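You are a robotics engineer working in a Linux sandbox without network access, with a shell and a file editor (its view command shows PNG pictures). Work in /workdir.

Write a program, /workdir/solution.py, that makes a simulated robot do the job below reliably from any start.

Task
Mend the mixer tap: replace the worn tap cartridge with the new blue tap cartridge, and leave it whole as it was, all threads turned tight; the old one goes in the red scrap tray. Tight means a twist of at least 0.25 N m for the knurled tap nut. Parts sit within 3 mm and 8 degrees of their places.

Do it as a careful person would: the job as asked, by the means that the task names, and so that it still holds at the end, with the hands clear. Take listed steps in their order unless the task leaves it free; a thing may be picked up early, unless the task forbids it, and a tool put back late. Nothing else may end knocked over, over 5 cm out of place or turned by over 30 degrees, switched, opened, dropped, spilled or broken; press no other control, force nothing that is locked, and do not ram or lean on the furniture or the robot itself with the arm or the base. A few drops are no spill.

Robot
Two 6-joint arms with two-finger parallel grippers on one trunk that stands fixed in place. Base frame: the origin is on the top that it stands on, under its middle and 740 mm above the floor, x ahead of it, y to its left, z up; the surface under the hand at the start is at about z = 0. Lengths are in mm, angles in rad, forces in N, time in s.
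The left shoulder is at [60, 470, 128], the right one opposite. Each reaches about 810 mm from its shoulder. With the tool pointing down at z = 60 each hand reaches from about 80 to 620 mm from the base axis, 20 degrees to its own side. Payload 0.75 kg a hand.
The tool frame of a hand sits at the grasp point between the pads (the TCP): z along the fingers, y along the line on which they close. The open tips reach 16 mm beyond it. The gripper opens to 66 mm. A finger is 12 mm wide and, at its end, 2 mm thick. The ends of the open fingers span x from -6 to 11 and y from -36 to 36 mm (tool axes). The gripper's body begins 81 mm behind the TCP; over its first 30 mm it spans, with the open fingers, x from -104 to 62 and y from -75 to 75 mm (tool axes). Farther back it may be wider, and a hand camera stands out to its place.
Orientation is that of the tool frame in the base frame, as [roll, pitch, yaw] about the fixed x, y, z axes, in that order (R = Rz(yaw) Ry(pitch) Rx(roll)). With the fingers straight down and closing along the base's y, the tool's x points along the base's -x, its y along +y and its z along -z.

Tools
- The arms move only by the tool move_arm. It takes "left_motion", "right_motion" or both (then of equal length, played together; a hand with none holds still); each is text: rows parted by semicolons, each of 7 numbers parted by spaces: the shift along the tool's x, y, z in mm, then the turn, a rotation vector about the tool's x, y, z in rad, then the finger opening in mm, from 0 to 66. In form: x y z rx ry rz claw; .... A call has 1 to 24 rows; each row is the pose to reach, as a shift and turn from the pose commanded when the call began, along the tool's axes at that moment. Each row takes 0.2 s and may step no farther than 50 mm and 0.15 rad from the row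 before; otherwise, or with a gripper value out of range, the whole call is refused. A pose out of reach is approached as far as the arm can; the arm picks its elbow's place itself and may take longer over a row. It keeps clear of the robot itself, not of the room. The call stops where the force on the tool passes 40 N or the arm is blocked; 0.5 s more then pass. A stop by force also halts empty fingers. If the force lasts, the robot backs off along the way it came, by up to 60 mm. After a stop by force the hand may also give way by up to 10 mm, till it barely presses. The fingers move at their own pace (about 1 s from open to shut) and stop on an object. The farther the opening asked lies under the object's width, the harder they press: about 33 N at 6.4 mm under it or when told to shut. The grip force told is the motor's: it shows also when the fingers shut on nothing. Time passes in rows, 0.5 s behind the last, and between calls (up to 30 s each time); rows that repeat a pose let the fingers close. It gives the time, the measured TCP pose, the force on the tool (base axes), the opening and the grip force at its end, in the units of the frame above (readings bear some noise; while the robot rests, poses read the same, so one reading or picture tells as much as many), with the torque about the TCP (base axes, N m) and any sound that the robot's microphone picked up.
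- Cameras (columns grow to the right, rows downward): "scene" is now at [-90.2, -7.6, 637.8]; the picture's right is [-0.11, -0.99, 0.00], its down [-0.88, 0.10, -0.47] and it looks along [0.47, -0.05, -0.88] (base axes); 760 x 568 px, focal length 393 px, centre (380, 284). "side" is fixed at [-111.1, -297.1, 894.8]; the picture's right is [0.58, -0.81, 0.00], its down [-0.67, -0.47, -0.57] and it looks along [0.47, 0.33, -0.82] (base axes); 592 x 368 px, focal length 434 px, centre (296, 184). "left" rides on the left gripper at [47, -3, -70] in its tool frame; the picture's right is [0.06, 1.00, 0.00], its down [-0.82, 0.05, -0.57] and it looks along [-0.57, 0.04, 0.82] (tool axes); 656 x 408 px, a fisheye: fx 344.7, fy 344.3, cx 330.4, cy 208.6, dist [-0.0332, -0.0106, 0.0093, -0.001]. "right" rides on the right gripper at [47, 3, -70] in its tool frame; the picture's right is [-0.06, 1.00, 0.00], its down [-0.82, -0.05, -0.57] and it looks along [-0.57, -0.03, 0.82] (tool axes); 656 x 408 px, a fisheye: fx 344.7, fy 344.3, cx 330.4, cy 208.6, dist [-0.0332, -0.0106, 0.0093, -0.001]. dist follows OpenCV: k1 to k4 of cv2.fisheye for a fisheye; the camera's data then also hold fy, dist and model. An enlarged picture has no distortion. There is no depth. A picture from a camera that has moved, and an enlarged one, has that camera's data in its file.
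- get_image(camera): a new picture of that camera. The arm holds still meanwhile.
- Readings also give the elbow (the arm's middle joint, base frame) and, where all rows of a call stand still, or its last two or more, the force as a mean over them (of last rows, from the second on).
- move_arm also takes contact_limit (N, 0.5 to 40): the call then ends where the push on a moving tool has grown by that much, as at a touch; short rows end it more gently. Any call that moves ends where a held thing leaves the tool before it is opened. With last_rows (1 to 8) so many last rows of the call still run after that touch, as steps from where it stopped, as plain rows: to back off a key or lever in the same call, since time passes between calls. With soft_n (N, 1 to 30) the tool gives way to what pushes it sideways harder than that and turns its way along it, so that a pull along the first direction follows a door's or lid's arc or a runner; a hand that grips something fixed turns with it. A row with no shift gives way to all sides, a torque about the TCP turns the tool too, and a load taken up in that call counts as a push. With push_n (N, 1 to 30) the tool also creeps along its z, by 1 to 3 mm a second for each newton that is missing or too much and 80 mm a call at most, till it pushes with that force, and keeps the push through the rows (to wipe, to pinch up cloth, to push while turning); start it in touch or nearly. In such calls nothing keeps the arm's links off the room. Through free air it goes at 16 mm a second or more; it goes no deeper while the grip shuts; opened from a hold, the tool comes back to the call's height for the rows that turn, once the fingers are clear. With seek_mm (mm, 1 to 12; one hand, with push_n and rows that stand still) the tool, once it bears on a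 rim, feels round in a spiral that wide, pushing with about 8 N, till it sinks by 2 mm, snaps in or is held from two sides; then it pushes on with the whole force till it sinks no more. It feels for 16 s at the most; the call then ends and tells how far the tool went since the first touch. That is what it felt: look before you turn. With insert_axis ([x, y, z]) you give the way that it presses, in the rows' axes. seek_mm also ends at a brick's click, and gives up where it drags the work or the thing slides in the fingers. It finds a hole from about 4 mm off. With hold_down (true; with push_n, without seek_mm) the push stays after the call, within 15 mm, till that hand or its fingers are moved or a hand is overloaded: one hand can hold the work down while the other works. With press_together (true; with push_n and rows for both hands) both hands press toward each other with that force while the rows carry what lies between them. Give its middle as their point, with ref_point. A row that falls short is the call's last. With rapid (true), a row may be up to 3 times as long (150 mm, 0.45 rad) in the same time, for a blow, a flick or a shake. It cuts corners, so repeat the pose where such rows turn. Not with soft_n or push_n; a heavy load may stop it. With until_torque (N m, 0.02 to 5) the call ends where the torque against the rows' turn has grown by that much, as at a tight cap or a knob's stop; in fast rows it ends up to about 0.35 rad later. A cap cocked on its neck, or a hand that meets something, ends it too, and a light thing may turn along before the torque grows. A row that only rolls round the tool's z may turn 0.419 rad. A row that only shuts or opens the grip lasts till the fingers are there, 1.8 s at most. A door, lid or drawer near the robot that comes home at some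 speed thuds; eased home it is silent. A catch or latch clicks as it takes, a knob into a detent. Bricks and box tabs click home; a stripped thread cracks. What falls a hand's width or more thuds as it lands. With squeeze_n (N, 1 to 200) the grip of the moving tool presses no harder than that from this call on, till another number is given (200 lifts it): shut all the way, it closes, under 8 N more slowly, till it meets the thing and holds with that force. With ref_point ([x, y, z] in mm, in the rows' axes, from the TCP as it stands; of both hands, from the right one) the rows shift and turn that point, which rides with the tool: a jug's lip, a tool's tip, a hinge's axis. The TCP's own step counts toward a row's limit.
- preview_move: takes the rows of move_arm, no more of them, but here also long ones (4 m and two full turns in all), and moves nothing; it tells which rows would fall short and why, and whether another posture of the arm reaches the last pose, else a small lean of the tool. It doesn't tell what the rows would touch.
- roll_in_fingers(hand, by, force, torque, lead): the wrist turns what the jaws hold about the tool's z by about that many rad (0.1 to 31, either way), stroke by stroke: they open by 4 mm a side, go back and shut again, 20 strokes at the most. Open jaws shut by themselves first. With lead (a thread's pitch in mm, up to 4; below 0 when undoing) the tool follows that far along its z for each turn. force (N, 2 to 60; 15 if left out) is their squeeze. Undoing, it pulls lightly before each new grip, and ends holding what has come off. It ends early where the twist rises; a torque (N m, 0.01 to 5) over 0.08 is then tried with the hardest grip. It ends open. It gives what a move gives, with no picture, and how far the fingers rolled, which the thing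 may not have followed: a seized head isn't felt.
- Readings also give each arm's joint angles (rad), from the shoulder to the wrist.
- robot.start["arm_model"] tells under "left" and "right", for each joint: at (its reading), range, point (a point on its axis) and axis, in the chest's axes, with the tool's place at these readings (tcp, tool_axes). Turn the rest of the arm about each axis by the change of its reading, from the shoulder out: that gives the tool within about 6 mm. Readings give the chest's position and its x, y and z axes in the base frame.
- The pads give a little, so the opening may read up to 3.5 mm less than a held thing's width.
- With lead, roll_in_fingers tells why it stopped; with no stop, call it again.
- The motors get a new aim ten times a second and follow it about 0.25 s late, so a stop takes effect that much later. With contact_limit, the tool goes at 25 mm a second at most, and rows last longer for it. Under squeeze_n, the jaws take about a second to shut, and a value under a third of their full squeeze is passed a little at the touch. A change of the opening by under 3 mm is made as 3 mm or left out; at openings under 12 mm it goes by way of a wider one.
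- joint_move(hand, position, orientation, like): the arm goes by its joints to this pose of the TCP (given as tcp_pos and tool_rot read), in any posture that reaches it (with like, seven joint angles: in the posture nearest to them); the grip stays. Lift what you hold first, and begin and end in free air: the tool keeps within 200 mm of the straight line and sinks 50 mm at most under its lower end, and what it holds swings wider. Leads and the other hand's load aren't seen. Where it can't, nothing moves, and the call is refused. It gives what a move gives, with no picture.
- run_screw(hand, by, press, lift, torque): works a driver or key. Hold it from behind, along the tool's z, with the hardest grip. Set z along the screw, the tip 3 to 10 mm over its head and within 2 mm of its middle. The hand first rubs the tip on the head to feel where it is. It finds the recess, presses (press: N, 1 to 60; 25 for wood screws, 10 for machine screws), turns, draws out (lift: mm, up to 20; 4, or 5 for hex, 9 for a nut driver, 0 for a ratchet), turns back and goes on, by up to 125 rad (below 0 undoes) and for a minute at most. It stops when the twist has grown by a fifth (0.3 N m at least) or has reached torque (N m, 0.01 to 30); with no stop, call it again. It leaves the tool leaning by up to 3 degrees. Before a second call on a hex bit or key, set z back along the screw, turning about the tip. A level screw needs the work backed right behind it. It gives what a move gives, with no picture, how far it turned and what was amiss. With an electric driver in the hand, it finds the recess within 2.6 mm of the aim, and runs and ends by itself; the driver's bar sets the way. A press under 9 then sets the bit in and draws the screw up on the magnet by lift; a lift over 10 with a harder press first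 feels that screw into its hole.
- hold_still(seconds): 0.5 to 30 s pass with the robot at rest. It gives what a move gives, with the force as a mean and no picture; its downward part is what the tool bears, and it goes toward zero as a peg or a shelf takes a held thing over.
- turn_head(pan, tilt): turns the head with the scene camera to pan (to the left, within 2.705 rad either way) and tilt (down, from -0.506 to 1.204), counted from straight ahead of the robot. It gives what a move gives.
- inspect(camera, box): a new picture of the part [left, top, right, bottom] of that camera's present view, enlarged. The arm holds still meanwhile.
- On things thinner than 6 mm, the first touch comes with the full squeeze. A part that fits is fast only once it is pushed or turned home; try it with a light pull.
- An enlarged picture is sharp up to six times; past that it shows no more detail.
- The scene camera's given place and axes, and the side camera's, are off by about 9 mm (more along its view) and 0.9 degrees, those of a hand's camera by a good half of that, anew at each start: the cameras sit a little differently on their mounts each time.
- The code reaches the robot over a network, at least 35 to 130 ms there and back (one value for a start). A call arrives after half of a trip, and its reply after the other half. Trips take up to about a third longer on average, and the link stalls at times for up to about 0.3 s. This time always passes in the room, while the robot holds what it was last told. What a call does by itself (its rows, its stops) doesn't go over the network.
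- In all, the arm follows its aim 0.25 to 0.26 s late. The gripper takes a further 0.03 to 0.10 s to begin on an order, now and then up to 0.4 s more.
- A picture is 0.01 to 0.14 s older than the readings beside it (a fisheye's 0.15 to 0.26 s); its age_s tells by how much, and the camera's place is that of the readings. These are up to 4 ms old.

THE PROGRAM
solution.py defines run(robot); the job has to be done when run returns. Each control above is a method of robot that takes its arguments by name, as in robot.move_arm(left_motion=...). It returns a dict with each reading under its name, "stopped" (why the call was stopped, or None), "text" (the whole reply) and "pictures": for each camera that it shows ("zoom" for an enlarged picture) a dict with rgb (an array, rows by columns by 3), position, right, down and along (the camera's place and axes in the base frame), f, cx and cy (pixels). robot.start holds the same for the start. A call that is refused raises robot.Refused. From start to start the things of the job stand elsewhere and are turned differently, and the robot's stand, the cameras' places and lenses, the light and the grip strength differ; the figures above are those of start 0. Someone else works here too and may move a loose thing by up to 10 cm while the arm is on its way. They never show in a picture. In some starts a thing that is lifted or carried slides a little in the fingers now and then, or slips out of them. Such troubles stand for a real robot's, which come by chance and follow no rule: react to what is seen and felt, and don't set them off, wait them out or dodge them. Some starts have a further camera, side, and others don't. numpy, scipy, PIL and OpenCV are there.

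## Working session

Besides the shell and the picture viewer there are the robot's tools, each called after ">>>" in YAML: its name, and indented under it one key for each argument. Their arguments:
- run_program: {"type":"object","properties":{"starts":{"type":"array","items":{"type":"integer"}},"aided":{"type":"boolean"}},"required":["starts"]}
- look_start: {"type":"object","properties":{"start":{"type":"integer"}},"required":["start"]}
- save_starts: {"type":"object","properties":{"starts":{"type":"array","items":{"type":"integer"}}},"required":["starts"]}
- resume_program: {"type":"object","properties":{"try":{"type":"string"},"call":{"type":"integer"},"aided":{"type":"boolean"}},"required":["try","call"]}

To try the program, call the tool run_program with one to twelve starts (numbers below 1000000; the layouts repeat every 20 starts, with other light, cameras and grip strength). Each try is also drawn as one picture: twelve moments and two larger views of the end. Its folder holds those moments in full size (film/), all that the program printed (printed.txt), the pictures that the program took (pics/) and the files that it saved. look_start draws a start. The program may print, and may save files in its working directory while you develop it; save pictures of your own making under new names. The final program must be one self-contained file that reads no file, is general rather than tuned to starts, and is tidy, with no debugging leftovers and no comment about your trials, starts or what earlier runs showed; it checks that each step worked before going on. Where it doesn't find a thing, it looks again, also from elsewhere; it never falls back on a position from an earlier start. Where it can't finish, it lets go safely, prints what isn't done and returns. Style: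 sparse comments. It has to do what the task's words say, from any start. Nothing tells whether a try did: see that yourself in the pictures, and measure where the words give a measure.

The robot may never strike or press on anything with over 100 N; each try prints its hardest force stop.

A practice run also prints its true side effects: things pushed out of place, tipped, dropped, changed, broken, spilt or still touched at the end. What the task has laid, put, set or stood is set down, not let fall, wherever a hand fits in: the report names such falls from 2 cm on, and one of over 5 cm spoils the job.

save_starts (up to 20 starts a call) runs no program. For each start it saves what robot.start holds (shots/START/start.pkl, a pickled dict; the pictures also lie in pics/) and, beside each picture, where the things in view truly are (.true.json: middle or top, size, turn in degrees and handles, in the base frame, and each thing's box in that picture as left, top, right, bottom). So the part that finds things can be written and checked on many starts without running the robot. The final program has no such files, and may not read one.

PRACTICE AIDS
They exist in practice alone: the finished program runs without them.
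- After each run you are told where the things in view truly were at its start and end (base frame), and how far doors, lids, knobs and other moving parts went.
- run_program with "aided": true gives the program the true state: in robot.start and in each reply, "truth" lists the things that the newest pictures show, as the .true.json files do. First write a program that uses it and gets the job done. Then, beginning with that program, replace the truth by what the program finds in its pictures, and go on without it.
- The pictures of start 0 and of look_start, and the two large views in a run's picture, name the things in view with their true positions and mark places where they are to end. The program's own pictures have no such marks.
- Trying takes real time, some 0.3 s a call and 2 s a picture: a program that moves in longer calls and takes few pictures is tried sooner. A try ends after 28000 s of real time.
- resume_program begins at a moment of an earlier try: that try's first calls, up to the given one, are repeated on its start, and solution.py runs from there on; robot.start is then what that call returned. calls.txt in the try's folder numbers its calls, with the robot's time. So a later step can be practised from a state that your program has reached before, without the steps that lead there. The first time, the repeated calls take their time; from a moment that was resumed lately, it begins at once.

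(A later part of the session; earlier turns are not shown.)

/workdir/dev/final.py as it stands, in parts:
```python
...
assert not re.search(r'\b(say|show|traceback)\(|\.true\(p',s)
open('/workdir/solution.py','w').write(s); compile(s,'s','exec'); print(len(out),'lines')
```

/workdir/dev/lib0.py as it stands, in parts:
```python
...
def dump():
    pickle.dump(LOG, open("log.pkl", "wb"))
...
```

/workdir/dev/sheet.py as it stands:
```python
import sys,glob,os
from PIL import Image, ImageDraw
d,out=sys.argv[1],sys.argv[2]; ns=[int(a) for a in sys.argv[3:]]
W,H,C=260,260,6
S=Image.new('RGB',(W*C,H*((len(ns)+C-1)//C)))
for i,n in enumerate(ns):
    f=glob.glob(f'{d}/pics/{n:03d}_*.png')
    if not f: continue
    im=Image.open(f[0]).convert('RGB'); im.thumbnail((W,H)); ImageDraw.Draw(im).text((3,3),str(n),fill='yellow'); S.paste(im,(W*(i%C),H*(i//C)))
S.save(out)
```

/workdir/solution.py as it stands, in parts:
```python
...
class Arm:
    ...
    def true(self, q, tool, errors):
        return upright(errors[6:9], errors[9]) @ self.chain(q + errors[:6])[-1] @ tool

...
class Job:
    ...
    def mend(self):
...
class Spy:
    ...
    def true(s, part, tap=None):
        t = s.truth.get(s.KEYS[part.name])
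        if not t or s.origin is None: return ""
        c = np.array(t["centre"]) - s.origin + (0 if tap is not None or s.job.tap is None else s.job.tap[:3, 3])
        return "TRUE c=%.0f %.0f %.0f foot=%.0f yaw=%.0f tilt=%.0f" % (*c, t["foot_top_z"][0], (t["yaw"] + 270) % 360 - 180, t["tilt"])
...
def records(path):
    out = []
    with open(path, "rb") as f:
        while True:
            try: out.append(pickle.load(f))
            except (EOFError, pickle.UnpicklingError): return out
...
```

View /tmp/s.png

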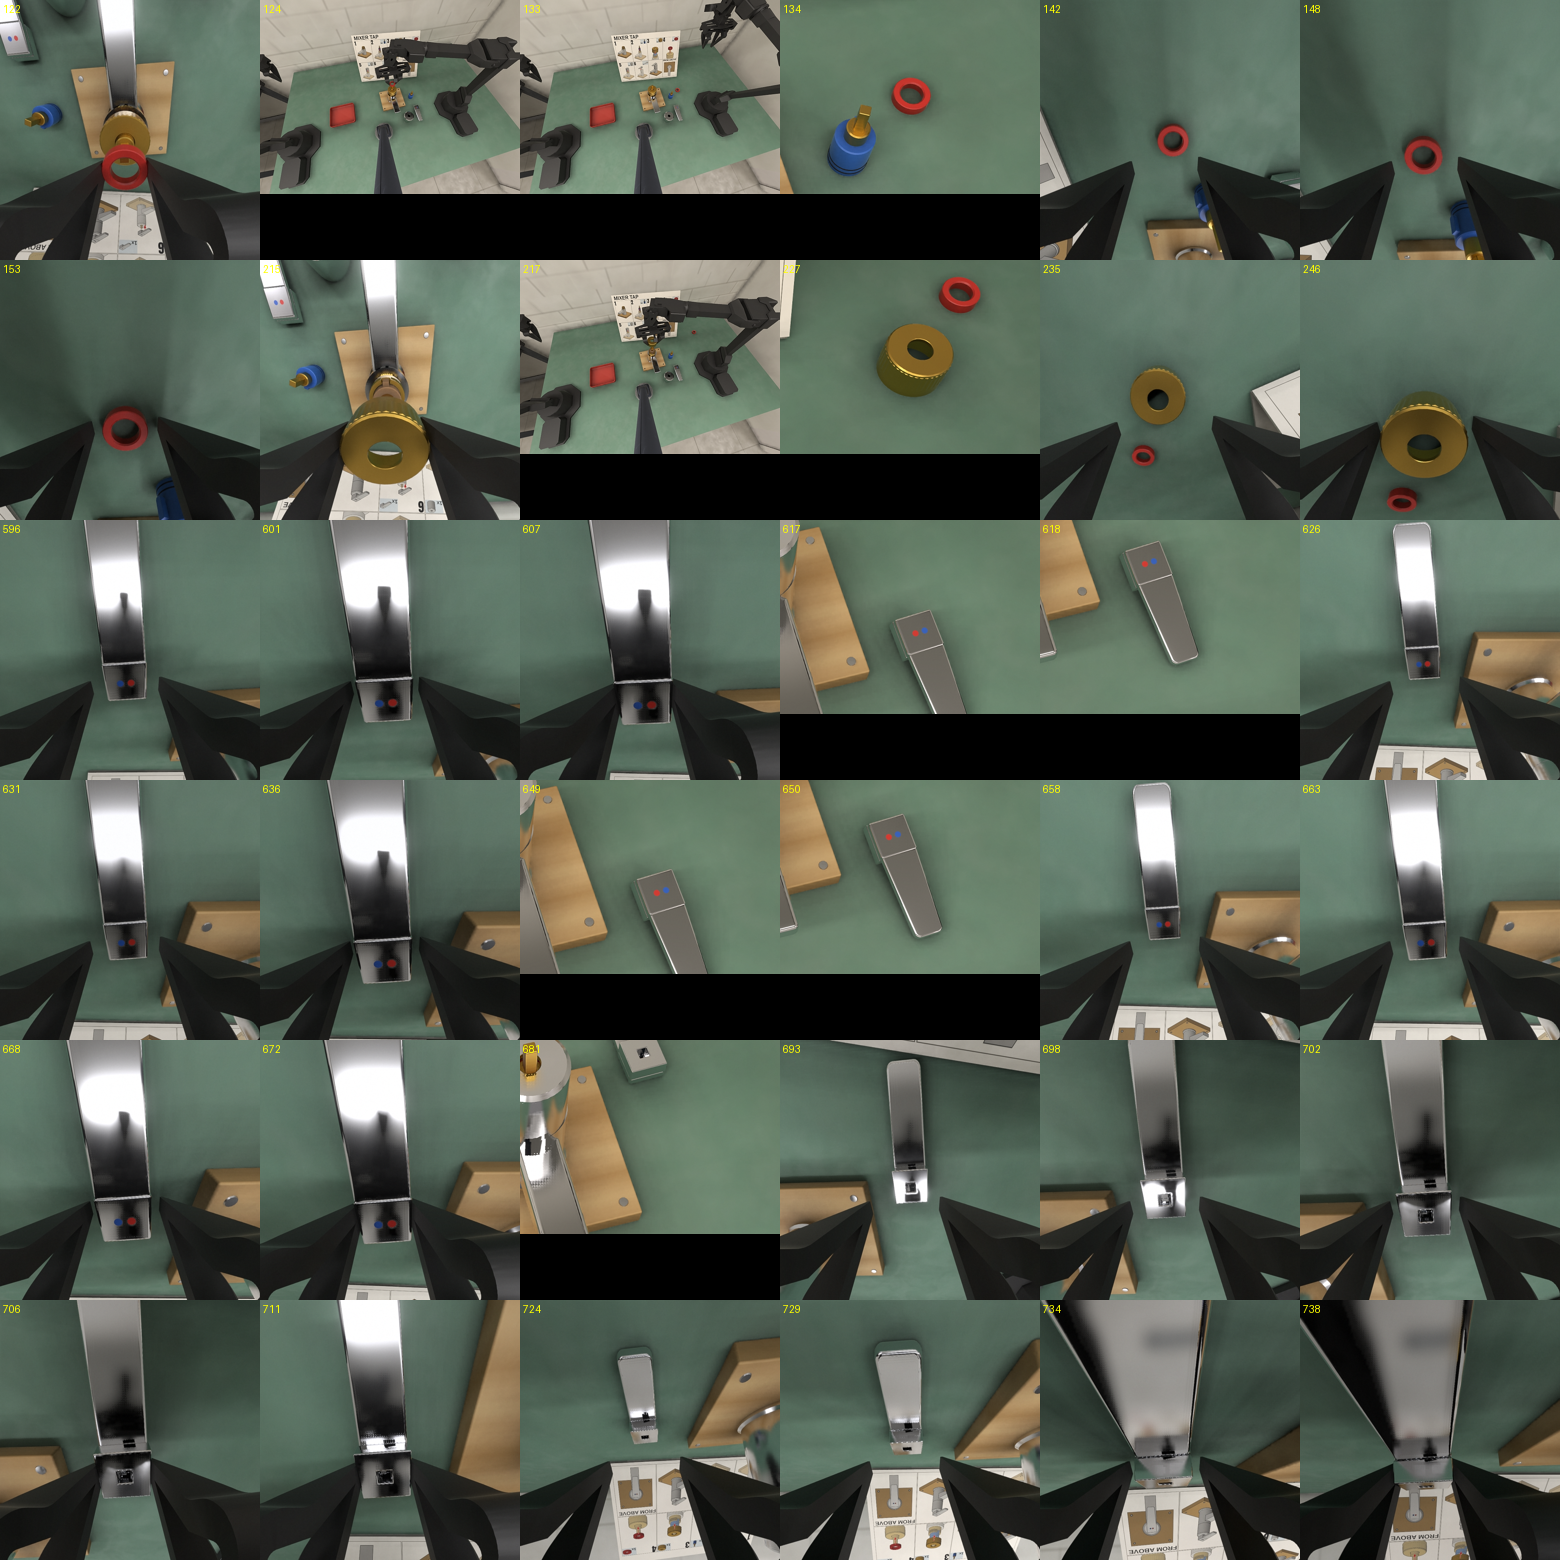

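```bash
cd /workdir && sed -n '318,322p;388,392p;398,424p;440,444p;488,524p' runs/055_start355/log.txt | cut -c1-230; ls runs/055_start355/pics | grep png | tr '\n' ' ' | cut -c600-2600
```

```text
  #255 t=318.2 r hold_still  {'seconds': 0.5} p=[291.7, -405.0, 292.0] w=66.0 g=0.2 F=[-0.2, 0.2, -3.7] T=[0.02, -0.1, 0.03] 
  #256 pic {'camera': 'scene'}
  #257 pic {'camera': 'scene', 'box': [390, 260, 482, 329]}
search blue cartridge [ 149.43 -207.22   20.  ] 0.02 0.13 0.27 [168.9 -197.0 0.0 | 0.0 0.0 -146.8] 
search blue cartridge [ 149.43 -207.22   20.  ] 0.15 0.06 0.38 [162.8 -189.6 11.8 | 4.1 -16.9 -144.1] 
  #290 pic {'camera': 'right', 'box': [110, 0, 550, 240]}
  #291 t=472.1 r 12 [-142.89 -208.23  -37.04    0.02   -0.      0.01   66.  ]  p=[291.5, -405.3, 296.3] w=66.0 g=0.0 F=[-3.9, -0.8, -4.2] T=[0.05, -0.16, -0.01] 
search blue cartridge [ 146.91 -206.85   20.  ] 0.04 0.26 0.48 [162.3 -198.2 0.0 | 0.0 0.0 -153.0] 
search blue cartridge [ 146.91 -206.85   20.  ] 0.15 0.28 0.38 [167.7 -191.8 11.7 | -4.5 -14.4 -152.0] 
  #292 t=480.7 r turn_head  {'pan': -0.25, 'tilt': 1.1} p=[291.9, -405.2, 297.5] w=66.0 g=0.0 F=[-1.7, -0.4, -2.8] T=[0.06, -0.09, 0.03] 
   preview 11 right hand would fall short: row 9, 10, 11 (row 9: joint 6 at its end (1 is at the shoulder); short by 7.0 mm and 1.082 rad; another posture of the arm reaches the last pose)
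   grasp right [42.5 0.0 -48.5 | -57.3 0.0 0.0] 1 1 46.0
  #297 t=486.6 r 18 [ 85.97 120.96 119.61  -0.01  -0.01  -2.12  46.  ]  p=[207.2, -288.4, 178.8] w=46.0 g=0.0 F=[0.4, 0.4, 2.4] T=[-0.09, 0.08, -0.03] 
  #298 t=490.2 r 15 [-102.89    9.06   85.68    0.01   -0.01   -1.5    46.  ]  p=[144.2, -206.2, 92.8] w=46.0 g=0.1 F=[0.9, 0.8, 2.0] T=[-0.14, 0.07, 0.03] 
  #299 t=491.0 r 1 [-3.38 -1.95  2.37  0.01 -0.01 -0.   46.  ]  p=[141.4, -205.9, 90.3] w=46.0 g=0.0 F=[-0.2, -0.1, 3.0] T=[-0.15, -0.02, 0.02] 
  #300 pic {'camera': 'right', 'box': [110, 0, 550, 240]}
   on table blue cartridge [163.1 -201.4 3.5 | 0.1 0.8 -153.8] 0.47 
  #301 t=492.7 r 2 [-2.78  1.27 16.96 -0.01 -0.01  0.01 46.  ]  p=[139.3, -207.2, 73.7] w=46.0 g=0.0 F=[1.3, 1.1, 2.1] T=[-0.17, 0.0, 0.05] 
  #302 t=493.5 r 1 [ 0.12  1.11  7.48 -0.    0.    0.01 46.  ]  p=[139.3, -207.9, 66.4] w=46.0 g=0.1 F=[0.3, 0.4, 2.6] T=[-0.15, 0.03, -0.01] 
  #303 t=494.3 r 1 [ 0.49  0.52  4.2  -0.   -0.    0.   46.  ]  p=[139.5, -207.8, 61.8] w=46.0 g=0.1 F=[0.4, 0.9, 2.7] T=[-0.12, 0.04, -0.03] 
  #304 t=495.1 r 1 [ 0.34  0.46  1.58 -0.    0.   -0.   46.  ]  p=[140.4, -208.4, 59.8] w=46.0 g=0.0 F=[-0.6, 1.9, 2.7] T=[-0.14, 0.07, -0.01] 
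  #305 pic {'camera': 'right', 'box': [110, 0, 550, 240]}
   on table blue cartridge [165.0 -201.2 3.0 | -1.2 -0.1 -154.2] 0.42 
  #306 t=496.6 r 2 [-0.22  0.21 19.96  0.    0.03 -0.   46.  ]  p=[141.4, -208.3, 40.3] w=46.0 g=0.0 F=[0.9, 1.2, 2.4] T=[-0.12, 0.05, -0.03] 
  #307 t=497.4 r 1 [-0.9  -0.29  7.44  0.01  0.    0.   46.  ]  p=[141.3, -208.0, 32.7] w=46.0 g=0.1 F=[0.3, 1.0, 1.8] T=[-0.09, 0.04, -0.04] 
  #308 t=498.2 r 1 [-0.74 -0.01  3.84 -0.   -0.   -0.   46.  ]  p=[140.8, -208.2, 29.0] w=46.0 g=0.0 F=[0.0, 1.1, 2.8] T=[-0.12, 0.09, -0.05] 
  #309 t=498.9 r 1 [-0.09  0.1   2.19 -0.   -0.   -0.   46.  ]  p=[140.5, -208.5, 26.8] w=46.0 g=0.1 F=[-0.2, 1.2, 2.7] T=[-0.14, 0.04, -0.04] 
  #310 pic {'camera': 'right', 'box': [110, 0, 550, 240]}
   on table blue cartridge [163.3 -201.1 1.2 | 0.2 0.7 -154.4] 0.36 
  #311 t=500.2 r 1 [-0.37 -0.95  2.16 -0.   -0.03  0.01 46.  ]  p=[138.1, -210.1, 22.4] w=46.0 g=0.0 F=[-0.9, -1.9, 0.1] T=[0.14, -0.09, 0.05] 
  #312 t=501.2 r 1 [ 2.63 -1.18  0.15  0.   -0.    0.   46.  ]  p=[139.8, -209.8, 20.4] w=46.0 g=0.1 F=[-1.3, -4.8, 0.0] T=[0.15, -0.07, -0.03] 
  #313 t=501.9 r 1 [ 1.13 -1.79 -4.2   0.01  0.    0.   46.  ]  p=[139.3, -208.5, 22.3] w=46.0 g=0.0 F=[-0.2, -1.8, -2.5] T=[0.13, -0.05, 0.0] 
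  #314 t=503.3 r 2 [ 0.  0.  0.  0.  0.  0. 20.]  p=[139.4, -208.4, 22.6] w=33.2 g=30.6 F=[-0.1, 0.2, 0.0] T=[-0.14, -0.02, 0.01] 
  #315 t=505.1 r 6 [  0.53   0.05 -30.03  -0.     0.     0.    20.  ]  p=[138.9, -210.1, 49.9] w=33.2 g=30.0 F=[-0.6, 0.6, -5.5] T=[0.13, -0.07, 0.02] 
  #316 pic {'camera': 'right', 'box': [110, 0, 550, 240]}
   in hand blue cartridge [-27.0 0.0 64.0 | 57.3 0.0 0.6] 0.38 at [-33.8 -103.8 41.6 | -51.7 -24.7 -117.2]  [0.23, 0.27, 0.32]
  #317 pic {'camera': 'scene'}
  #330 t=531.6 r turn_head  {'pan': -0.25, 'tilt': 1.1} p=[290.9, -405.9, 296.9] w=49.1 g=0.0 F=[-0.1, -1.0, -3.1] T=[0.11, -0.16, 0.04] 
  #331 t=532.7 r hold_still  {'seconds': 0.5} p=[291.0, -405.9, 297.2] w=49.1 g=0.0 F=[0.1, 0.1, -4.2] T=[0.1, -0.15, 0.05] 
  #332 pic {'camera': 'scene'}
  #333 pic {'camera': 'scene', 'box': [497, 174, 566, 225]}
search blue cartridge [ 355.48 -551.37   20.  ] 0.02 0.10 0.40 [340.4 -557.0 0.0 | 0.0 0.0 -1.0] 
  #357 pic {'camera': 'scene'}
  #358 pic {'camera': 'scene', 'box': [351, 142, 420, 194]}
search blue cartridge [ 358.95 -552.43   20.  ] 0.02 0.14 0.51 [342.9 -556.8 0.0 | 0.0 0.0 -0.5] 
  #359 t=647.5 r turn_head  {'pan': -0.25, 'tilt': 1.1} p=[289.9, -406.1, 301.7] w=49.1 g=0.1 F=[-0.4, 0.6, 0.7] T=[-0.03, 0.01, 0.01] 
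  #360 t=648.6 r hold_still  {'seconds': 0.5} p=[289.9, -406.1, 301.7] w=49.1 g=0.0 F=[0.4, 0.3, 0.7] T=[-0.03, -0.03, -0.01] 
  #361 pic {'camera': 'scene'}
  #362 pic {'right_motion': '-15.7645 -21.6258 -94.0592 0.0342 0.0964 0.0097 49.2000; -25.8845 -40.3530 -57.6492 0.0597 0.1955 0.0120 49.2000; -35.9070 -59.0059 -21.2526 0.0740 0.2972 0.0129 49.2000; -45.8460 -77.5802 15.1305 0.07
  #363 pic {'right_motion': '-19.1672 -18.7203 -45.2647 0.0314 0.0853 0.0030 49.2000; -35.2028 -35.7269 -19.1457 0.0548 0.1731 0.0026 49.2000; -51.1720 -52.6846 6.9583 0.0694 0.2630 0.0020 49.2000; -67.0764 -69.5762 33.0513 0.0752
   preview 10 right hand would fall short: row 9 (row 9: joint 5 at its end (1 is at the shoulder); short by 9.0 mm and 0.035 rad; another posture of the arm reaches the last pose)
   grasp right [-8.4 0.0 -40.9 | -39.9 0.0 0.0] 1 0 46.0
  #364 t=653.6 r 19 [-145.36 -151.54  232.31   -0.03    0.81   -0.     46.  ]  p=[459.0, -551.6, 83.6] w=46.1 g=0.1 F=[-5.1, 0.9, 1.3] T=[-0.03, 0.05, -0.01] 
  #365 t=654.4 r 1 [-3.06 -2.18  9.07  0.    0.02  0.01 46.  ]  p=[456.6, -553.4, 76.1] w=46.1 g=0.0 F=[2.2, 0.0, 1.3] T=[0.06, 0.18, 0.0] 
  #366 pic {'camera': 'right', 'box': [110, 0, 550, 240]}
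   on table blue cartridge [325.7 -559.9 0.4 | -1.0 9.0 0.3] 0.59 
  #367 t=657.1 r 6 [14.62  8.95 33.07  0.12 -0.01  0.1  46.  ]  p=[421.5, -547.6, 52.3] w=46.1 g=0.1 F=[9.6, -1.5, -1.5] T=[0.04, 0.11, -0.03] 
  #368 t=657.9 r 1 [ 6.02  0.07  2.93  0.01 -0.03  0.   46.  ]  p=[415.3, -547.2, 54.7] w=46.1 g=0.1 F=[8.0, -0.6, -1.6] T=[0.0, 0.11, -0.06] 
  #369 t=658.7 r 1 [-0.02 -0.27  2.38 -0.   -0.   -0.   46.  ]  p=[413.4, -547.2, 53.4] w=46.1 g=0.2 F=[9.1, -0.3, -1.4] T=[0.0, 0.14, 0.0] 
  #370 pic {'camera': 'right', 'box': [110, 0, 550, 240]}
   on table blue cartridge [325.5 -562.7 1.5 | -0.2 17.0 0.6] 0.58 
  #371 t=661.0 r 6 [ 0.6   2.1  41.72  0.1   0.02  0.09 46.  ]  p=[384.7, -552.8, 23.8] w=46.1 g=0.0 F=[7.9, -0.2, -2.6] T=[0.05, 0.14, -0.08] 
  #372 t=661.7 r 1 [-0.01  1.35  7.01  0.01 -0.    0.   46.  ]  p=[379.8, -553.0, 18.5] w=46.1 g=0.0 F=[7.7, -0.8, -2.9] T=[0.04, 0.17, -0.03] 
  #373 t=662.5 r 1 [ 0.12 -0.16  3.94  0.   -0.    0.   46.  ]  p=[378.4, -553.5, 17.2] w=46.1 g=0.1 F=[8.8, -1.1, -2.3] T=[0.05, 0.16, -0.11] 
  #374 t=663.3 r 1 [ 0.12 -0.1   3.97 -0.    0.    0.   46.  ]  p=[377.2, -553.5, 17.5] w=46.0 g=0.1 F=[10.0, 0.1, 1.9] T=[0.14, 0.12, -0.15] 
  #375 t=664.1 r 1 [-0.83 -0.09  4.39 -0.    0.02  0.   46.  ]  p=[377.0, -553.5, 17.4] w=46.1 g=0.0 F=[10.2, 0.7, 5.5] T=[0.21, 0.08, -0.18] 
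  #376 t=664.9 r 1 [-0.91 -0.11  4.18 -0.    0.02 -0.   46.  ]  p=[376.2, -553.8, 17.1] w=45.9 g=0.0 F=[3.3, 3.1, 9.4] T=[0.3, -0.17, -0.15] 
  #377 t=665.7 r 1 [-1.28  0.05  3.35 -0.    0.01 -0.01 46.  ]  p=[376.2, -553.8, 16.8] w=45.6 g=0.0 F=[5.2, 2.1, 13.3] T=[0.37, -0.14, -0.22] 
  #378 t=666.5 r 1 [-1.29 -0.13 -0.84 -0.    0.01  0.   46.  ]  p=[376.4, -553.8, 16.2] w=45.6 g=0.0 F=[2.0, 2.0, 15.5] T=[0.34, -0.07, -0.16] 
  #379 t=667.3 r 1 [-0.72 -0.3  -1.14 -0.01 -0.01  0.01 46.  ]  p=[376.3, -554.0, 16.0] w=45.5 g=0.1 F=[3.8, 1.2, 16.3] T=[0.33, 0.01, -0.08] 
  #380 pic {'camera': 'right', 'box': [110, 0, 550, 240]}
   on table blue cartridge [326.7 -565.8 2.8 | -0.1 26.2 0.3] 0.53 
  #381 t=668.7 r 2 [-1.73  0.33 -2.29  0.12 -0.    0.13 46.  ]  p=[376.6, -550.8, 18.5] w=45.6 g=0.1 F=[-3.6, 4.7, 18.5] T=[0.51, 0.22, 0.03] 
  #382 t=669.4 r 1 [-3.86 -1.59  0.54  0.02 -0.02  0.04 46.  ]  p=[376.6, -550.5, 18.9] w=45.6 g=0.1 F=[-7.3, 8.1, 25.1] T=[0.69, 0.5, -0.02] 
  #383 t=670.2 r 1 [-4.22 -1.63  0.93 -0.01 -0.02  0.02 46.  ]  p=[376.6, -550.4, 18.8] w=45.5 g=0.0 F=[-9.9, 10.5, 30.8] T=[0.76, 0.86, 0.04] 
  #384 t=671.3 r 1 [-4.2  -1.77  0.91 -0.01 -0.01  0.02 46.  ]  p=[376.8, -550.1, 19.6] w=45.6 g=0.1 F=[0.1, -0.3, 4.6] T=[0.17, -0.11, -0.05] stopped in row 1 (right hand): the force on the tool passed its limit at 44 N (the read
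  #385 t=672.3 r 2 [ 0.  0.  0.  0.  0.  0. 46.]  p=[376.8, -550.1, 19.7] w=45.8 g=0.1 F=[-1.7, -0.1, 3.2] T=[0.1, -0.05, -0.02] 
  #386 t=674.3 r 7 [ -1.58  -0.3  -39.89   0.     0.     0.    46.  ]  p=[402.7, -537.3, 44.1] w=46.1 g=0.1 F=[-6.5, -0.5, 1.0] T=[0.02, -0.13, 0.03] 
  #387 t=678.9 r 20 [ 275.19   12.86 -133.91   -0.44   -0.81   -0.14   46.  ]  p=[294.8, -408.1, 293.3] w=46.1 g=0.1 F=[0.8, -0.1, -2.5] T=[0.0, -0.18, 0.0] 
242_zoom.png 244_zoom.png 254_zoom.png 261_zoom.png 267_zoom.png 272_zoom.png 275_zoom.png 282_zoom.png 286_scene.png 287_zoom.png 288_zoom.png 289_zoom.png 290_zoom.png 291_zoom.png 293_zoom.png 294_zoom.png 295_zoom.png 299_scene.png 300_zoom.png 301_zoom.png 302_zoom.png 303_zoom.png 305_zoom.png 306_zoom.png 307_zoom.png 309_zoom.png 310_zoom.png 311_zoom.png 315_scene.png 316_zoom.png 317_zoom.png 318_zoom.png 319_zoom.png 320_zoom.png 322_zoom.png 323_zoom.png 324_zoom.png 326_zoom.png 331_scene.png 337_zoom.png 342_zoom.png 347_zoom.png 353_zoom.png 354_scene.png 357_zoom.png 369_scene.png 370_zoom.png 371_zoom.png 372_zoom.png 373_zoom.png 374_zoom.png 375_zoom.png 376_zoom.png 377_zoom.png 379_zoom.png 382_scene.png 383_zoom.png 384_zoom.png 385_zoom.png 386_zoom.png 387_zoom.png 388_zoom.png 390_zoom.png 391_zoom.png 392_zoom.png 393_zoom.png 396_scene.png 397_zoom.png 400_scene.png 405_zoom.png 409_zoom.png 419_zoom.png 429_scene.png 430_zoom.png 431_zoom.png 432_zoom.png 433_zoom.png 434_zoom.png 435_zoom.png 436_zoom.png 437_zoom.png 438_zoom.png 442_scene.png 443_zoom.png 444_zoom.png 445_zoom.png 446_zoom.png 447_zoom.png 448_zoom.png 449_zoom.png 450_zoom.png 454_scene.png 455_zoom.png 456_zoom.png 457_zoom.png 458_zoom.png 459_zoom.png 460_zoom.png 461_zoom.png 463_zoom.png 465_zoom.png 469_zoom.png 472_zoom.png 475_zoom.png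 479_scene.png 484_zoom.png 489_zoom.png 494_zoom.png 500_zoom.png 501_scene.png 503_zoom.png 515_scene.png 516_zoom.png 519_scene.png 524_zoom.png 531_zoom.png 537_zoom.png 542_zoom.png 545_zoom.png 547_zoom.png 556_zoom.png 566_zoom.png 571_zoom.png 576_zoom.png 581_zoom.png 586_zoom.png 589_zoom.png 591_zoom.png 607_zoom.png 611_zoom.png 644_zoom.png 649_zoom.png 654_zoom.png 661_zoom.png 669_zoom.png 671_zoom.png 685_zoom.png 694_zoom.png 696_zoom.png 698_zoom.png 707_zoom.png 712_zoom.png 717_zoom.png 722_zoom.png 727_zoom.png 730_zoom.png 732_zoom.png 746_zoom.png 758_zoom.png 764_zoom.png 769_zoom.png 774_zoom.png 780_zoom.
```

```bash
cd /workdir && python dev/sheet.py runs/055_start355 /tmp/s.png 275 287 326 337 342 347 353 357 370 397 405 409 419 430 463 484 489 494 500 503 516 524
```

```text
(no output)
```

View /tmp/s.png

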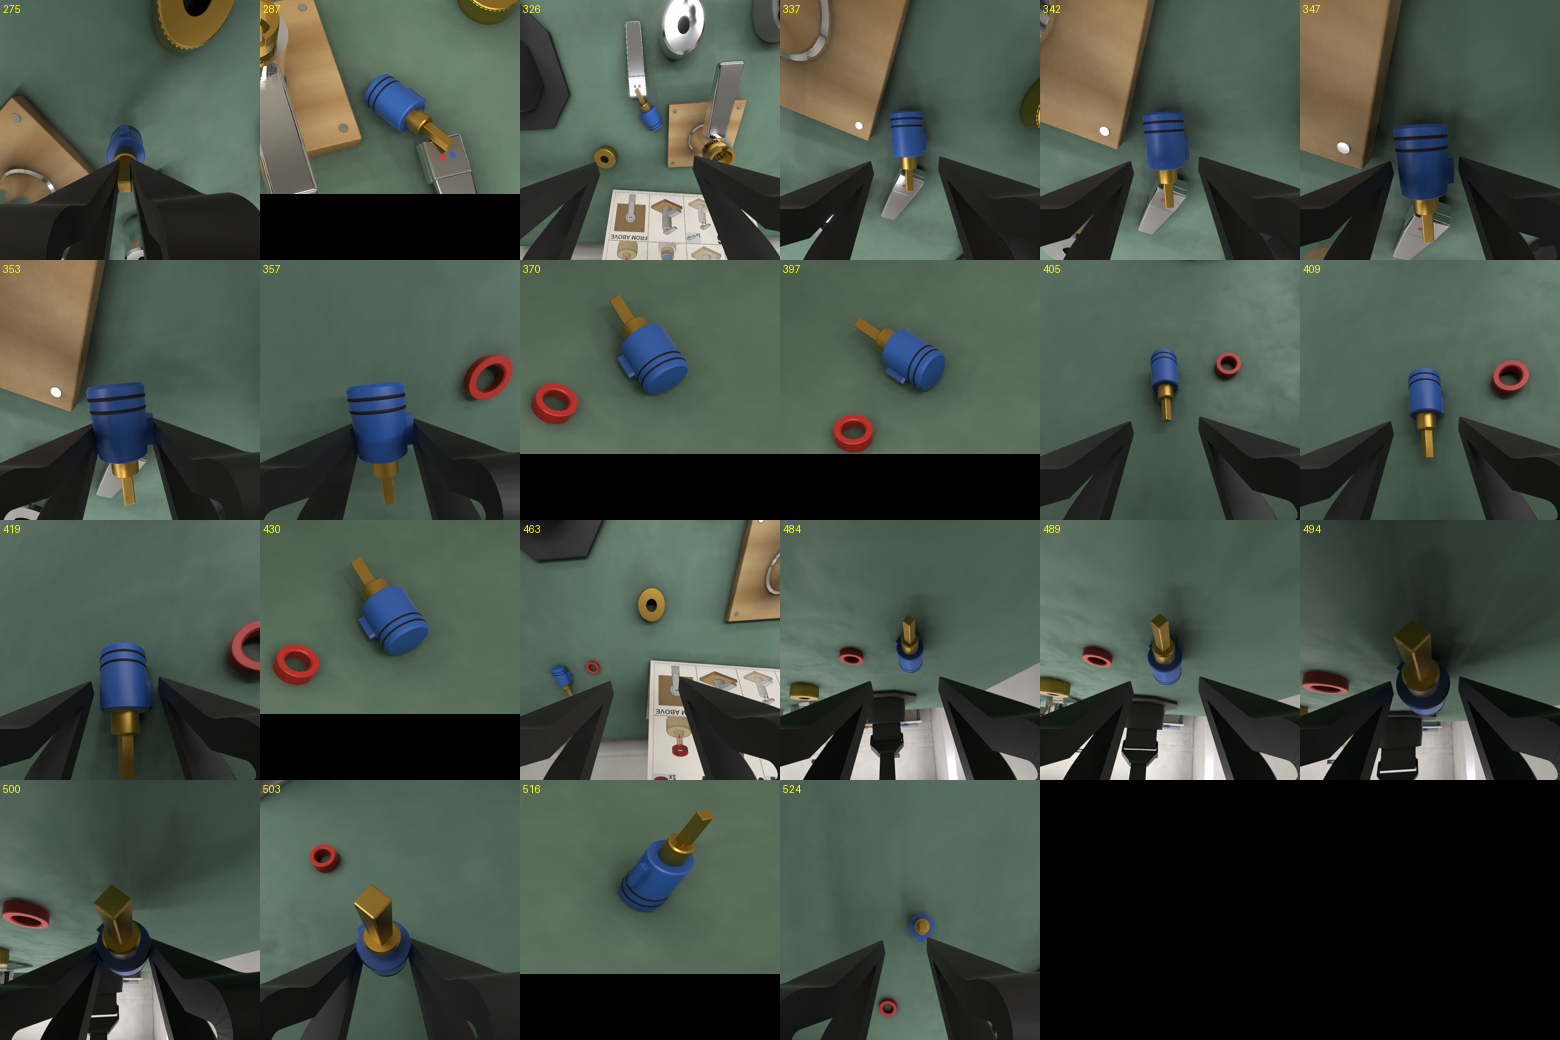

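```bash
cd /workdir && df -h . | tail -1; nproc; for d in runs/0[3-5]*; do [ -f $d/record.pkl ] && n=$(grep -c "grasp .*\] 1 [01] " $d/log.txt) && m=$(grep -A4 "grasp .*\] 1 [01] " $d/log.txt | grep -c cartridge) && [ $m -gt 0 ] && echo $d $n $m; done 2>/dev/null; ls runs/*/record.pkl | wc -l; cat dev/x19.py | head -40
```

```text
/dev/vda        252G   17G   65G  20% /
2
runs/048_start136 6 4
runs/055_start355 3 2
67
import re,glob,sys,numpy as np
v=[]
for d in sorted(sum([glob.glob('/workdir/runs/'+a+'*') for a in sys.argv[1:]],[])):
    step=''
    for l in open(d+'/log.txt'):
        if re.match(r'(TAKE|PUT|SCRAP)',l): step=l.strip().replace(' cartridge','')
        m=re.search(r'#(\d+) t=\S+ (\w) +(\d+) \[([^\]]*)\](.*)p=\[([^\]]*)\] w=(\S+) g=(\S+) F=\[([^\]]*)\]',l)
        if not m or 'push_n' in m[5] or 'until' in m[5]: continue
        F=np.array(m[9].split(','),float); row=np.array(m[4].split(),float)
        if abs(row[5])>1 and not row[:3].any(): continue
        v.append((np.hypot(*F[:2]),d[-8:],m[1],step,m[6],m[8],F))
a=np.array([x[0] for x in v]); print(len(a),np.percentile(a,[50,90,99,99.9]))
for x in sorted(v,key=lambda x:-x[0])[:28]: print(round(x[0],1),*x[1:])
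```

```bash
cd /workdir && for d in runs/0*; do [ -f $d/log.txt ] && m=$(grep -A5 "grasp .*\] 1 [01] " $d/log.txt | grep -c "on table.*cartridge") && [ $m -gt 0 ] && echo $d $m $(ls $d | tr '\n' ' '); done 2>/dev/null; ls runs/*/record.pkl | cut -d/ -f2 | tr '\n' ' '; sed -n 1,233p src/b_view.py | sed -n 1,110p
```

```text
runs/048_start136 6 calls.txt film film.png log.txt pics printed.txt record.pkl solution.py
runs/055_start355 3 calls.txt film film.png log.txt pics printed.txt record.pkl solution.py
038_start100 038_start101 038_start90 038_start91 038_start92 038_start93 038_start94 038_start95 038_start96 038_start97 038_start98 038_start99 043_start114 043_start115 043_start116 043_start117 043_start118 043_start119 043_start120 043_start121 043_start122 043_start123 043_start124 043_start125 044_start123 045_start123 048_start126 048_start127 048_start128 048_start129 048_start130 048_start131 048_start132 048_start133 048_start134 048_start135 048_start136 048_start137 049_start127 051_start303 051_start305 052_start310 052_start311 052_start312 052_start313 052_start314 052_start315 052_start316 052_start317 052_start318 052_start319 052_start323 052_start325 053_start305 053_start325 053_start330 053_start331 053_start332 053_start333 053_start334 053_start335 053_start336 053_start337 053_start338 053_start339 055_start349 055_start355 # ---------------------------------------------------------------- pictures

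COLOURS = {"mat": ((-0.09, 0.055), (-0.06, 0.1)), "grey": ((0.055, 0.17), (-0.18, -0.01)),
           "red": ((0.41, 2), (-0.25, 0.15)), "blue": ((-1, 0.07), (-2, -0.2)), "brass": ((0.08, 0.38), (0.24, 2)),
           "wood": ((0.16, 0.38), (-0.02, 0.22)), "warm": ((0.08, 0.38), (0.02, 2))}


class View:
    """An undistorted picture. T: the camera's pose; fresh: the pixels where a missing part may show."""

    def __init__(self, picture):
        self.rgb = picture["rgb"].astype(np.float32)
        self.f = picture["f"]
        self.c = np.array([picture["cx"], picture["cy"]]) - 0.5
        u, _, vt = np.linalg.svd(np.array([picture[k] for k in ("right", "down", "along")], float).T)
        self.T = pose(u @ vt, picture["position"])
        self.h, self.w = self.rgb.shape[:2]
        self.log = np.log(cv2.GaussianBlur(self.rgb, (0, 0), 0.6) + 14)
        r, g, b = np.moveaxis(cv2.GaussianBlur(self.rgb, (0, 0), 0.8) + 6, -1, 0)
        red, yellow = (r - g) / (r + g), (g - b) / (g + b)
        overexposed = np.clip((r - 245) / 10, 0, 1)
        red += overexposed * np.maximum(0, np.minimum(0.15, 0.8 * yellow) - red)
        mat = (yellow - red > 0.1) & (red < -0.01) & (yellow < 0.22) & (g > 35)
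        self.light, self.fresh = g, np.ones_like(g)
        self.red = red - np.median(np.r_[red[mat], [-0.11] * 999])
        self.yellow = yellow - np.median(np.r_[yellow[mat], [0.09] * 999])

    def mask(self, colour):
        """Colours are told by their difference from the green mat's."""
        (a, b), (c, d) = COLOURS[colour]
        return ((self.red > a) & (self.red < b) & (self.yellow > c) & (self.yellow < d)).astype(np.float32)

    def pix(self, q):
        return self.f * q[..., :2] / np.maximum(q[..., 2:], 1.0) + self.c

    def project(self, points, T=None):
        return self.pix(apply(inv(self.T if T is None else T), points))

    def on_plane(self, uv, z):
        uv = np.asarray(uv, float)
        d = np.concatenate([(uv - self.c) / self.f, np.ones(uv.shape[:-1] + (1,))], -1) @ self.T[:3, :3].T
        return self.T[:3, 3] + d * (z - self.T[2, 3]) / d[..., 2:]

    def within(self, other):
        """For each pixel, where the other view shows the same point of the table."""
        return other.project(self.on_plane(np.stack(np.meshgrid(np.arange(self.w), np.arange(self.h)), -1), 0))

    def shows(self, uv, margin=2):
        return (uv > margin).all(-1) & (uv < np.array([self.w, self.h]) - 1 - margin).all(-1)

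    def covered(self, points):
        outline = cv2.convexHull(self.project(points).clip(-4000, 4000).astype(np.int32))
        return cv2.fillConvexPoly(np.zeros((self.h, self.w), np.uint8), outline, 1) > 0

    def normals(self, T, points, along, outward):
        uv = self.project(points, T)
        d = self.project(points + 0.2 * along, T) - uv
        n = unit(np.stack([d[:, 1], -d[:, 0]], 1))
        flip = ((self.project(points + 0.2 * outward, T) - uv) * n).sum(1) < 0
        return uv, np.where(flip[:, None], -n, n)


def sample(image, uv):
    grid = uv.reshape(-1, uv.shape[-2], 2).astype(np.float32)
    parts = [cv2.remap(image, grid[i:i + 30000], None, cv2.INTER_LINEAR, borderMode=cv2.BORDER_REPLICATE)
             for i in range(0, len(grid), 30000)]
    return np.concatenate(parts).reshape(uv.shape[:-1] + image.shape[2:])


def profiles(image, uv, n, steps):
    side = np.stack([-n[:, 1], n[:, 0]], 1)[:, None]
    line = uv[:, None] + steps[..., None] * n[:, None]
    return sum(sample(image, line + j * side) for j in (-1, 0, 1)) / 3


def edge_middle(image, uv, n):
    d = profiles(image, uv, n, np.arange(-3, 3.1, 0.5))
    a, b = d[:, :2].mean(1, keepdims=True), d[:, -2:].mean(1, keepdims=True)
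    part = (d - b) / np.where(abs(a - b) < 1e-3, 1e-3, a - b)
    return uv + np.clip(part[:, 2:-2].sum(1) * 0.5 - 2.25, -2, 2)[:, None] * n


def solve(residuals, size=6, soft=0.3):
    scale = np.array([1, 1, 1, 0.005, 0.005, 0.005])[:size]
    return least_squares(residuals, np.zeros(size), loss="soft_l1", f_scale=soft, x_scale=scale, max_nfev=30)


# ---------------------------------------------------------------- camera mount

def finger_outline(width):
    points, along, outward = [], [], []
    for side in (-1, 1):
        far = np.array([-1.55, side * width / 2, 16])
        near = far + [10.2, side * 0.68, 0]
        for start, d, n, t in ((far, [1, 0, 0], [0, 0, 1], np.linspace(1.5, 8.7, 10)),
                               (far, [-0.167, 0, -1], [-1, -side, 0], np.linspace(2, 28, 20)),
                               (near, [0.249, side * 0.284, -1], [0, 0, 1], np.linspace(1.5, 14, 12))):
            points += list(start + t[:, None] * d)
            along += [d] * len(t)
            outward += [n] * len(t)
    return np.array(points), np.array(along, float), np.array(outward, float)


def fit_mount(view, given, width):
    """The hand camera's true pose in the tool frame, from the fingers in its picture."""
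    P, D, N = finger_outline(width)
    grey = np.log(view.light + 4)
    soft = cv2.GaussianBlur(grey, (0, 0), 2)
    _, n = view.normals(given, P, D, N)
    a = np.arange(-11, 11.1, 0.7)
```

```bash
cd /workdir && cat > dev/y1.py <<'E'
# replays a run and compares models of the lying cartridge
import sys,os,copy,importlib.util,numpy as np,pickle
d=os.path.abspath(sys.argv[1]); os.makedirs('/tmp/y1_'+d[-3:],exist_ok=True); os.chdir('/tmp/y1_'+d[-3:])
sp=importlib.util.spec_from_file_location('S',d+'/solution.py'); S=importlib.util.module_from_spec(sp); sp.loader.exec_module(S)
rec=S.records(d+'/record.pkl')
class R:
    class Refused(Exception): pass
    start=rec[0]
    def __getattr__(s,n): raise SystemExit
S.Spy.keep=lambda s,i:None
spy=S.Spy(R(),rec); cases=[]
oe,ot=S.Job.examine,S.Job.on_table
def examine(s,view,part,place,rests,tilt):
    out=oe(s,view,part,place,rests,tilt)
    if part.shape is S.CARTRIDGE: cases.append(dict(kind='examine',n=spy.n,view=dict(view.__dict__),name=part.name,place=place,rests=rests,tilt=tilt,tap=s.tap,tray=s.tray,true=spy.true(part)))
    return out
def on_table(s,arm,view,part,guess,reach):
    if part.shape is S.CARTRIDGE and part.side: cases.append(dict(kind='table',n=spy.n,view=dict(view.__dict__),name=part.name,guess=guess,reach=reach,T=arm.T,true=spy.true(part)))
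    return ot(s,arm,view,part,guess,reach)
S.Job.examine,S.Job.on_table=examine,on_table
try:
    spy.job=S.Job(spy); spy.job.mend()
except BaseException as e: print('end',repr(e)[:100])
pickle.dump(cases,open('cases.pkl','wb')); print(len(cases))
E
(python dev/y1.py runs/048_start136 & python dev/y1.py runs/055_start355; wait) 2>&1 | tail; ls -la /tmp/y1_*/cases.pkl
```

```text
Still running in the background as job /tmp/bash_jobs.1000/ec32bb70289d (pid 16658).
```

```bash
top -bn1 | head -15; tail -2 /tmp/y1_*/log.txt | cut -c1-200; free -g
```

```text
top - 04:24:15 up 14:28,  0 users,  load average: 4.97, 4.63, 3.41
Tasks: 86 total, 5 running, 81 sleep, 0 d-sleep, 0 stopped, 0 zombie
%Cpu(s):  0.3 us, 73.0 sy,  0.0 ni,  0.8 id, 16.1 wa,  0.0 hi,  3.0 si,  6.9 st 
MiB Mem :   3984.7 total,     84.6 free,   3900.1 used,     50.7 buff/cache     
MiB Swap:      0.0 total,      0.0 free,      0.0 used.     84.6 avail Mem 

  PID USER      PR  NI    VIRT    RES    SHR S  %CPU  %MEM     TIME+ COMMAND
   51 root      20   0       0      0      0 R  52.1   0.0  14:05.26 kswapd0
  440 root      20   0   22296  12548   2352 R  11.7   0.3  14:00.38 python3.13
16664 agent     20   0 2279680   1.6g     24 R   5.8  42.2   8:19.22 python3.13
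16663 agent     20   0 2700576   2.0g    268 R   4.5  52.5   8:09.05 python3.13
  353 root       0 -20       0      0      0 I   2.2   0.0   0:46.95 kworker/1+
16783 agent     20   0    8484   3272   1016 R   1.3   0.1   0:00.50 top
16733 root      20   0       0      0      0 I   0.4   0.0   0:00.58 kworker/0+
    1 root      10 -10   67224  14360   9888 S   0.0   0.4   7:47.67 process_a+
               total        used        free      shared  buff/cache   available
Mem:               3           3           0           0           0           0
Swap:              0           0           0tail: option used in invalid context -- 2
```

```bash
kill -- -$(cat /tmp/bash_jobs.1000/ec32bb70289d/pid); sleep 3; cd /workdir && python - <<'E'
s=open('dev/y1.py').read()
s=s.replace("view=dict(view.__dict__)","view=small(view)").replace("oe,ot=","small=lambda v:dict(rgb=v.rgb.astype(np.uint8),f=v.f,c=v.c,T=v.T,fresh=v.fresh.astype(np.float16))\noe,ot=").replace("spy=S.Spy(R(),rec);","spy=S.Spy(R(),rec); del rec;")
open('dev/y1.py','w').write(s)
E
ls -la runs/048_start136/record.pkl runs/055_start355/record.pkl; time timeout 550 python dev/y1.py runs/048_start136 2>&1 | tail -3
```

```text
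-rw-r--r-- 1 agent agent 430283890 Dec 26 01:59 runs/048_start136/record.pkl
-rw-r--r-- 1 agent agent 262791775 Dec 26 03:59 runs/055_start355/record.pkl
real	9m10.020s
user	9m7.822s
sys	0m1.696s
```

```bash
cd /workdir && time timeout 570 python dev/y1.py runs/055_start355 2>&1 | tail -3
```

```text
The tap is mended and the worn cartridge is in the tray.
102
real	7m17.724s
user	7m14.205s
sys	0m0.801s
```

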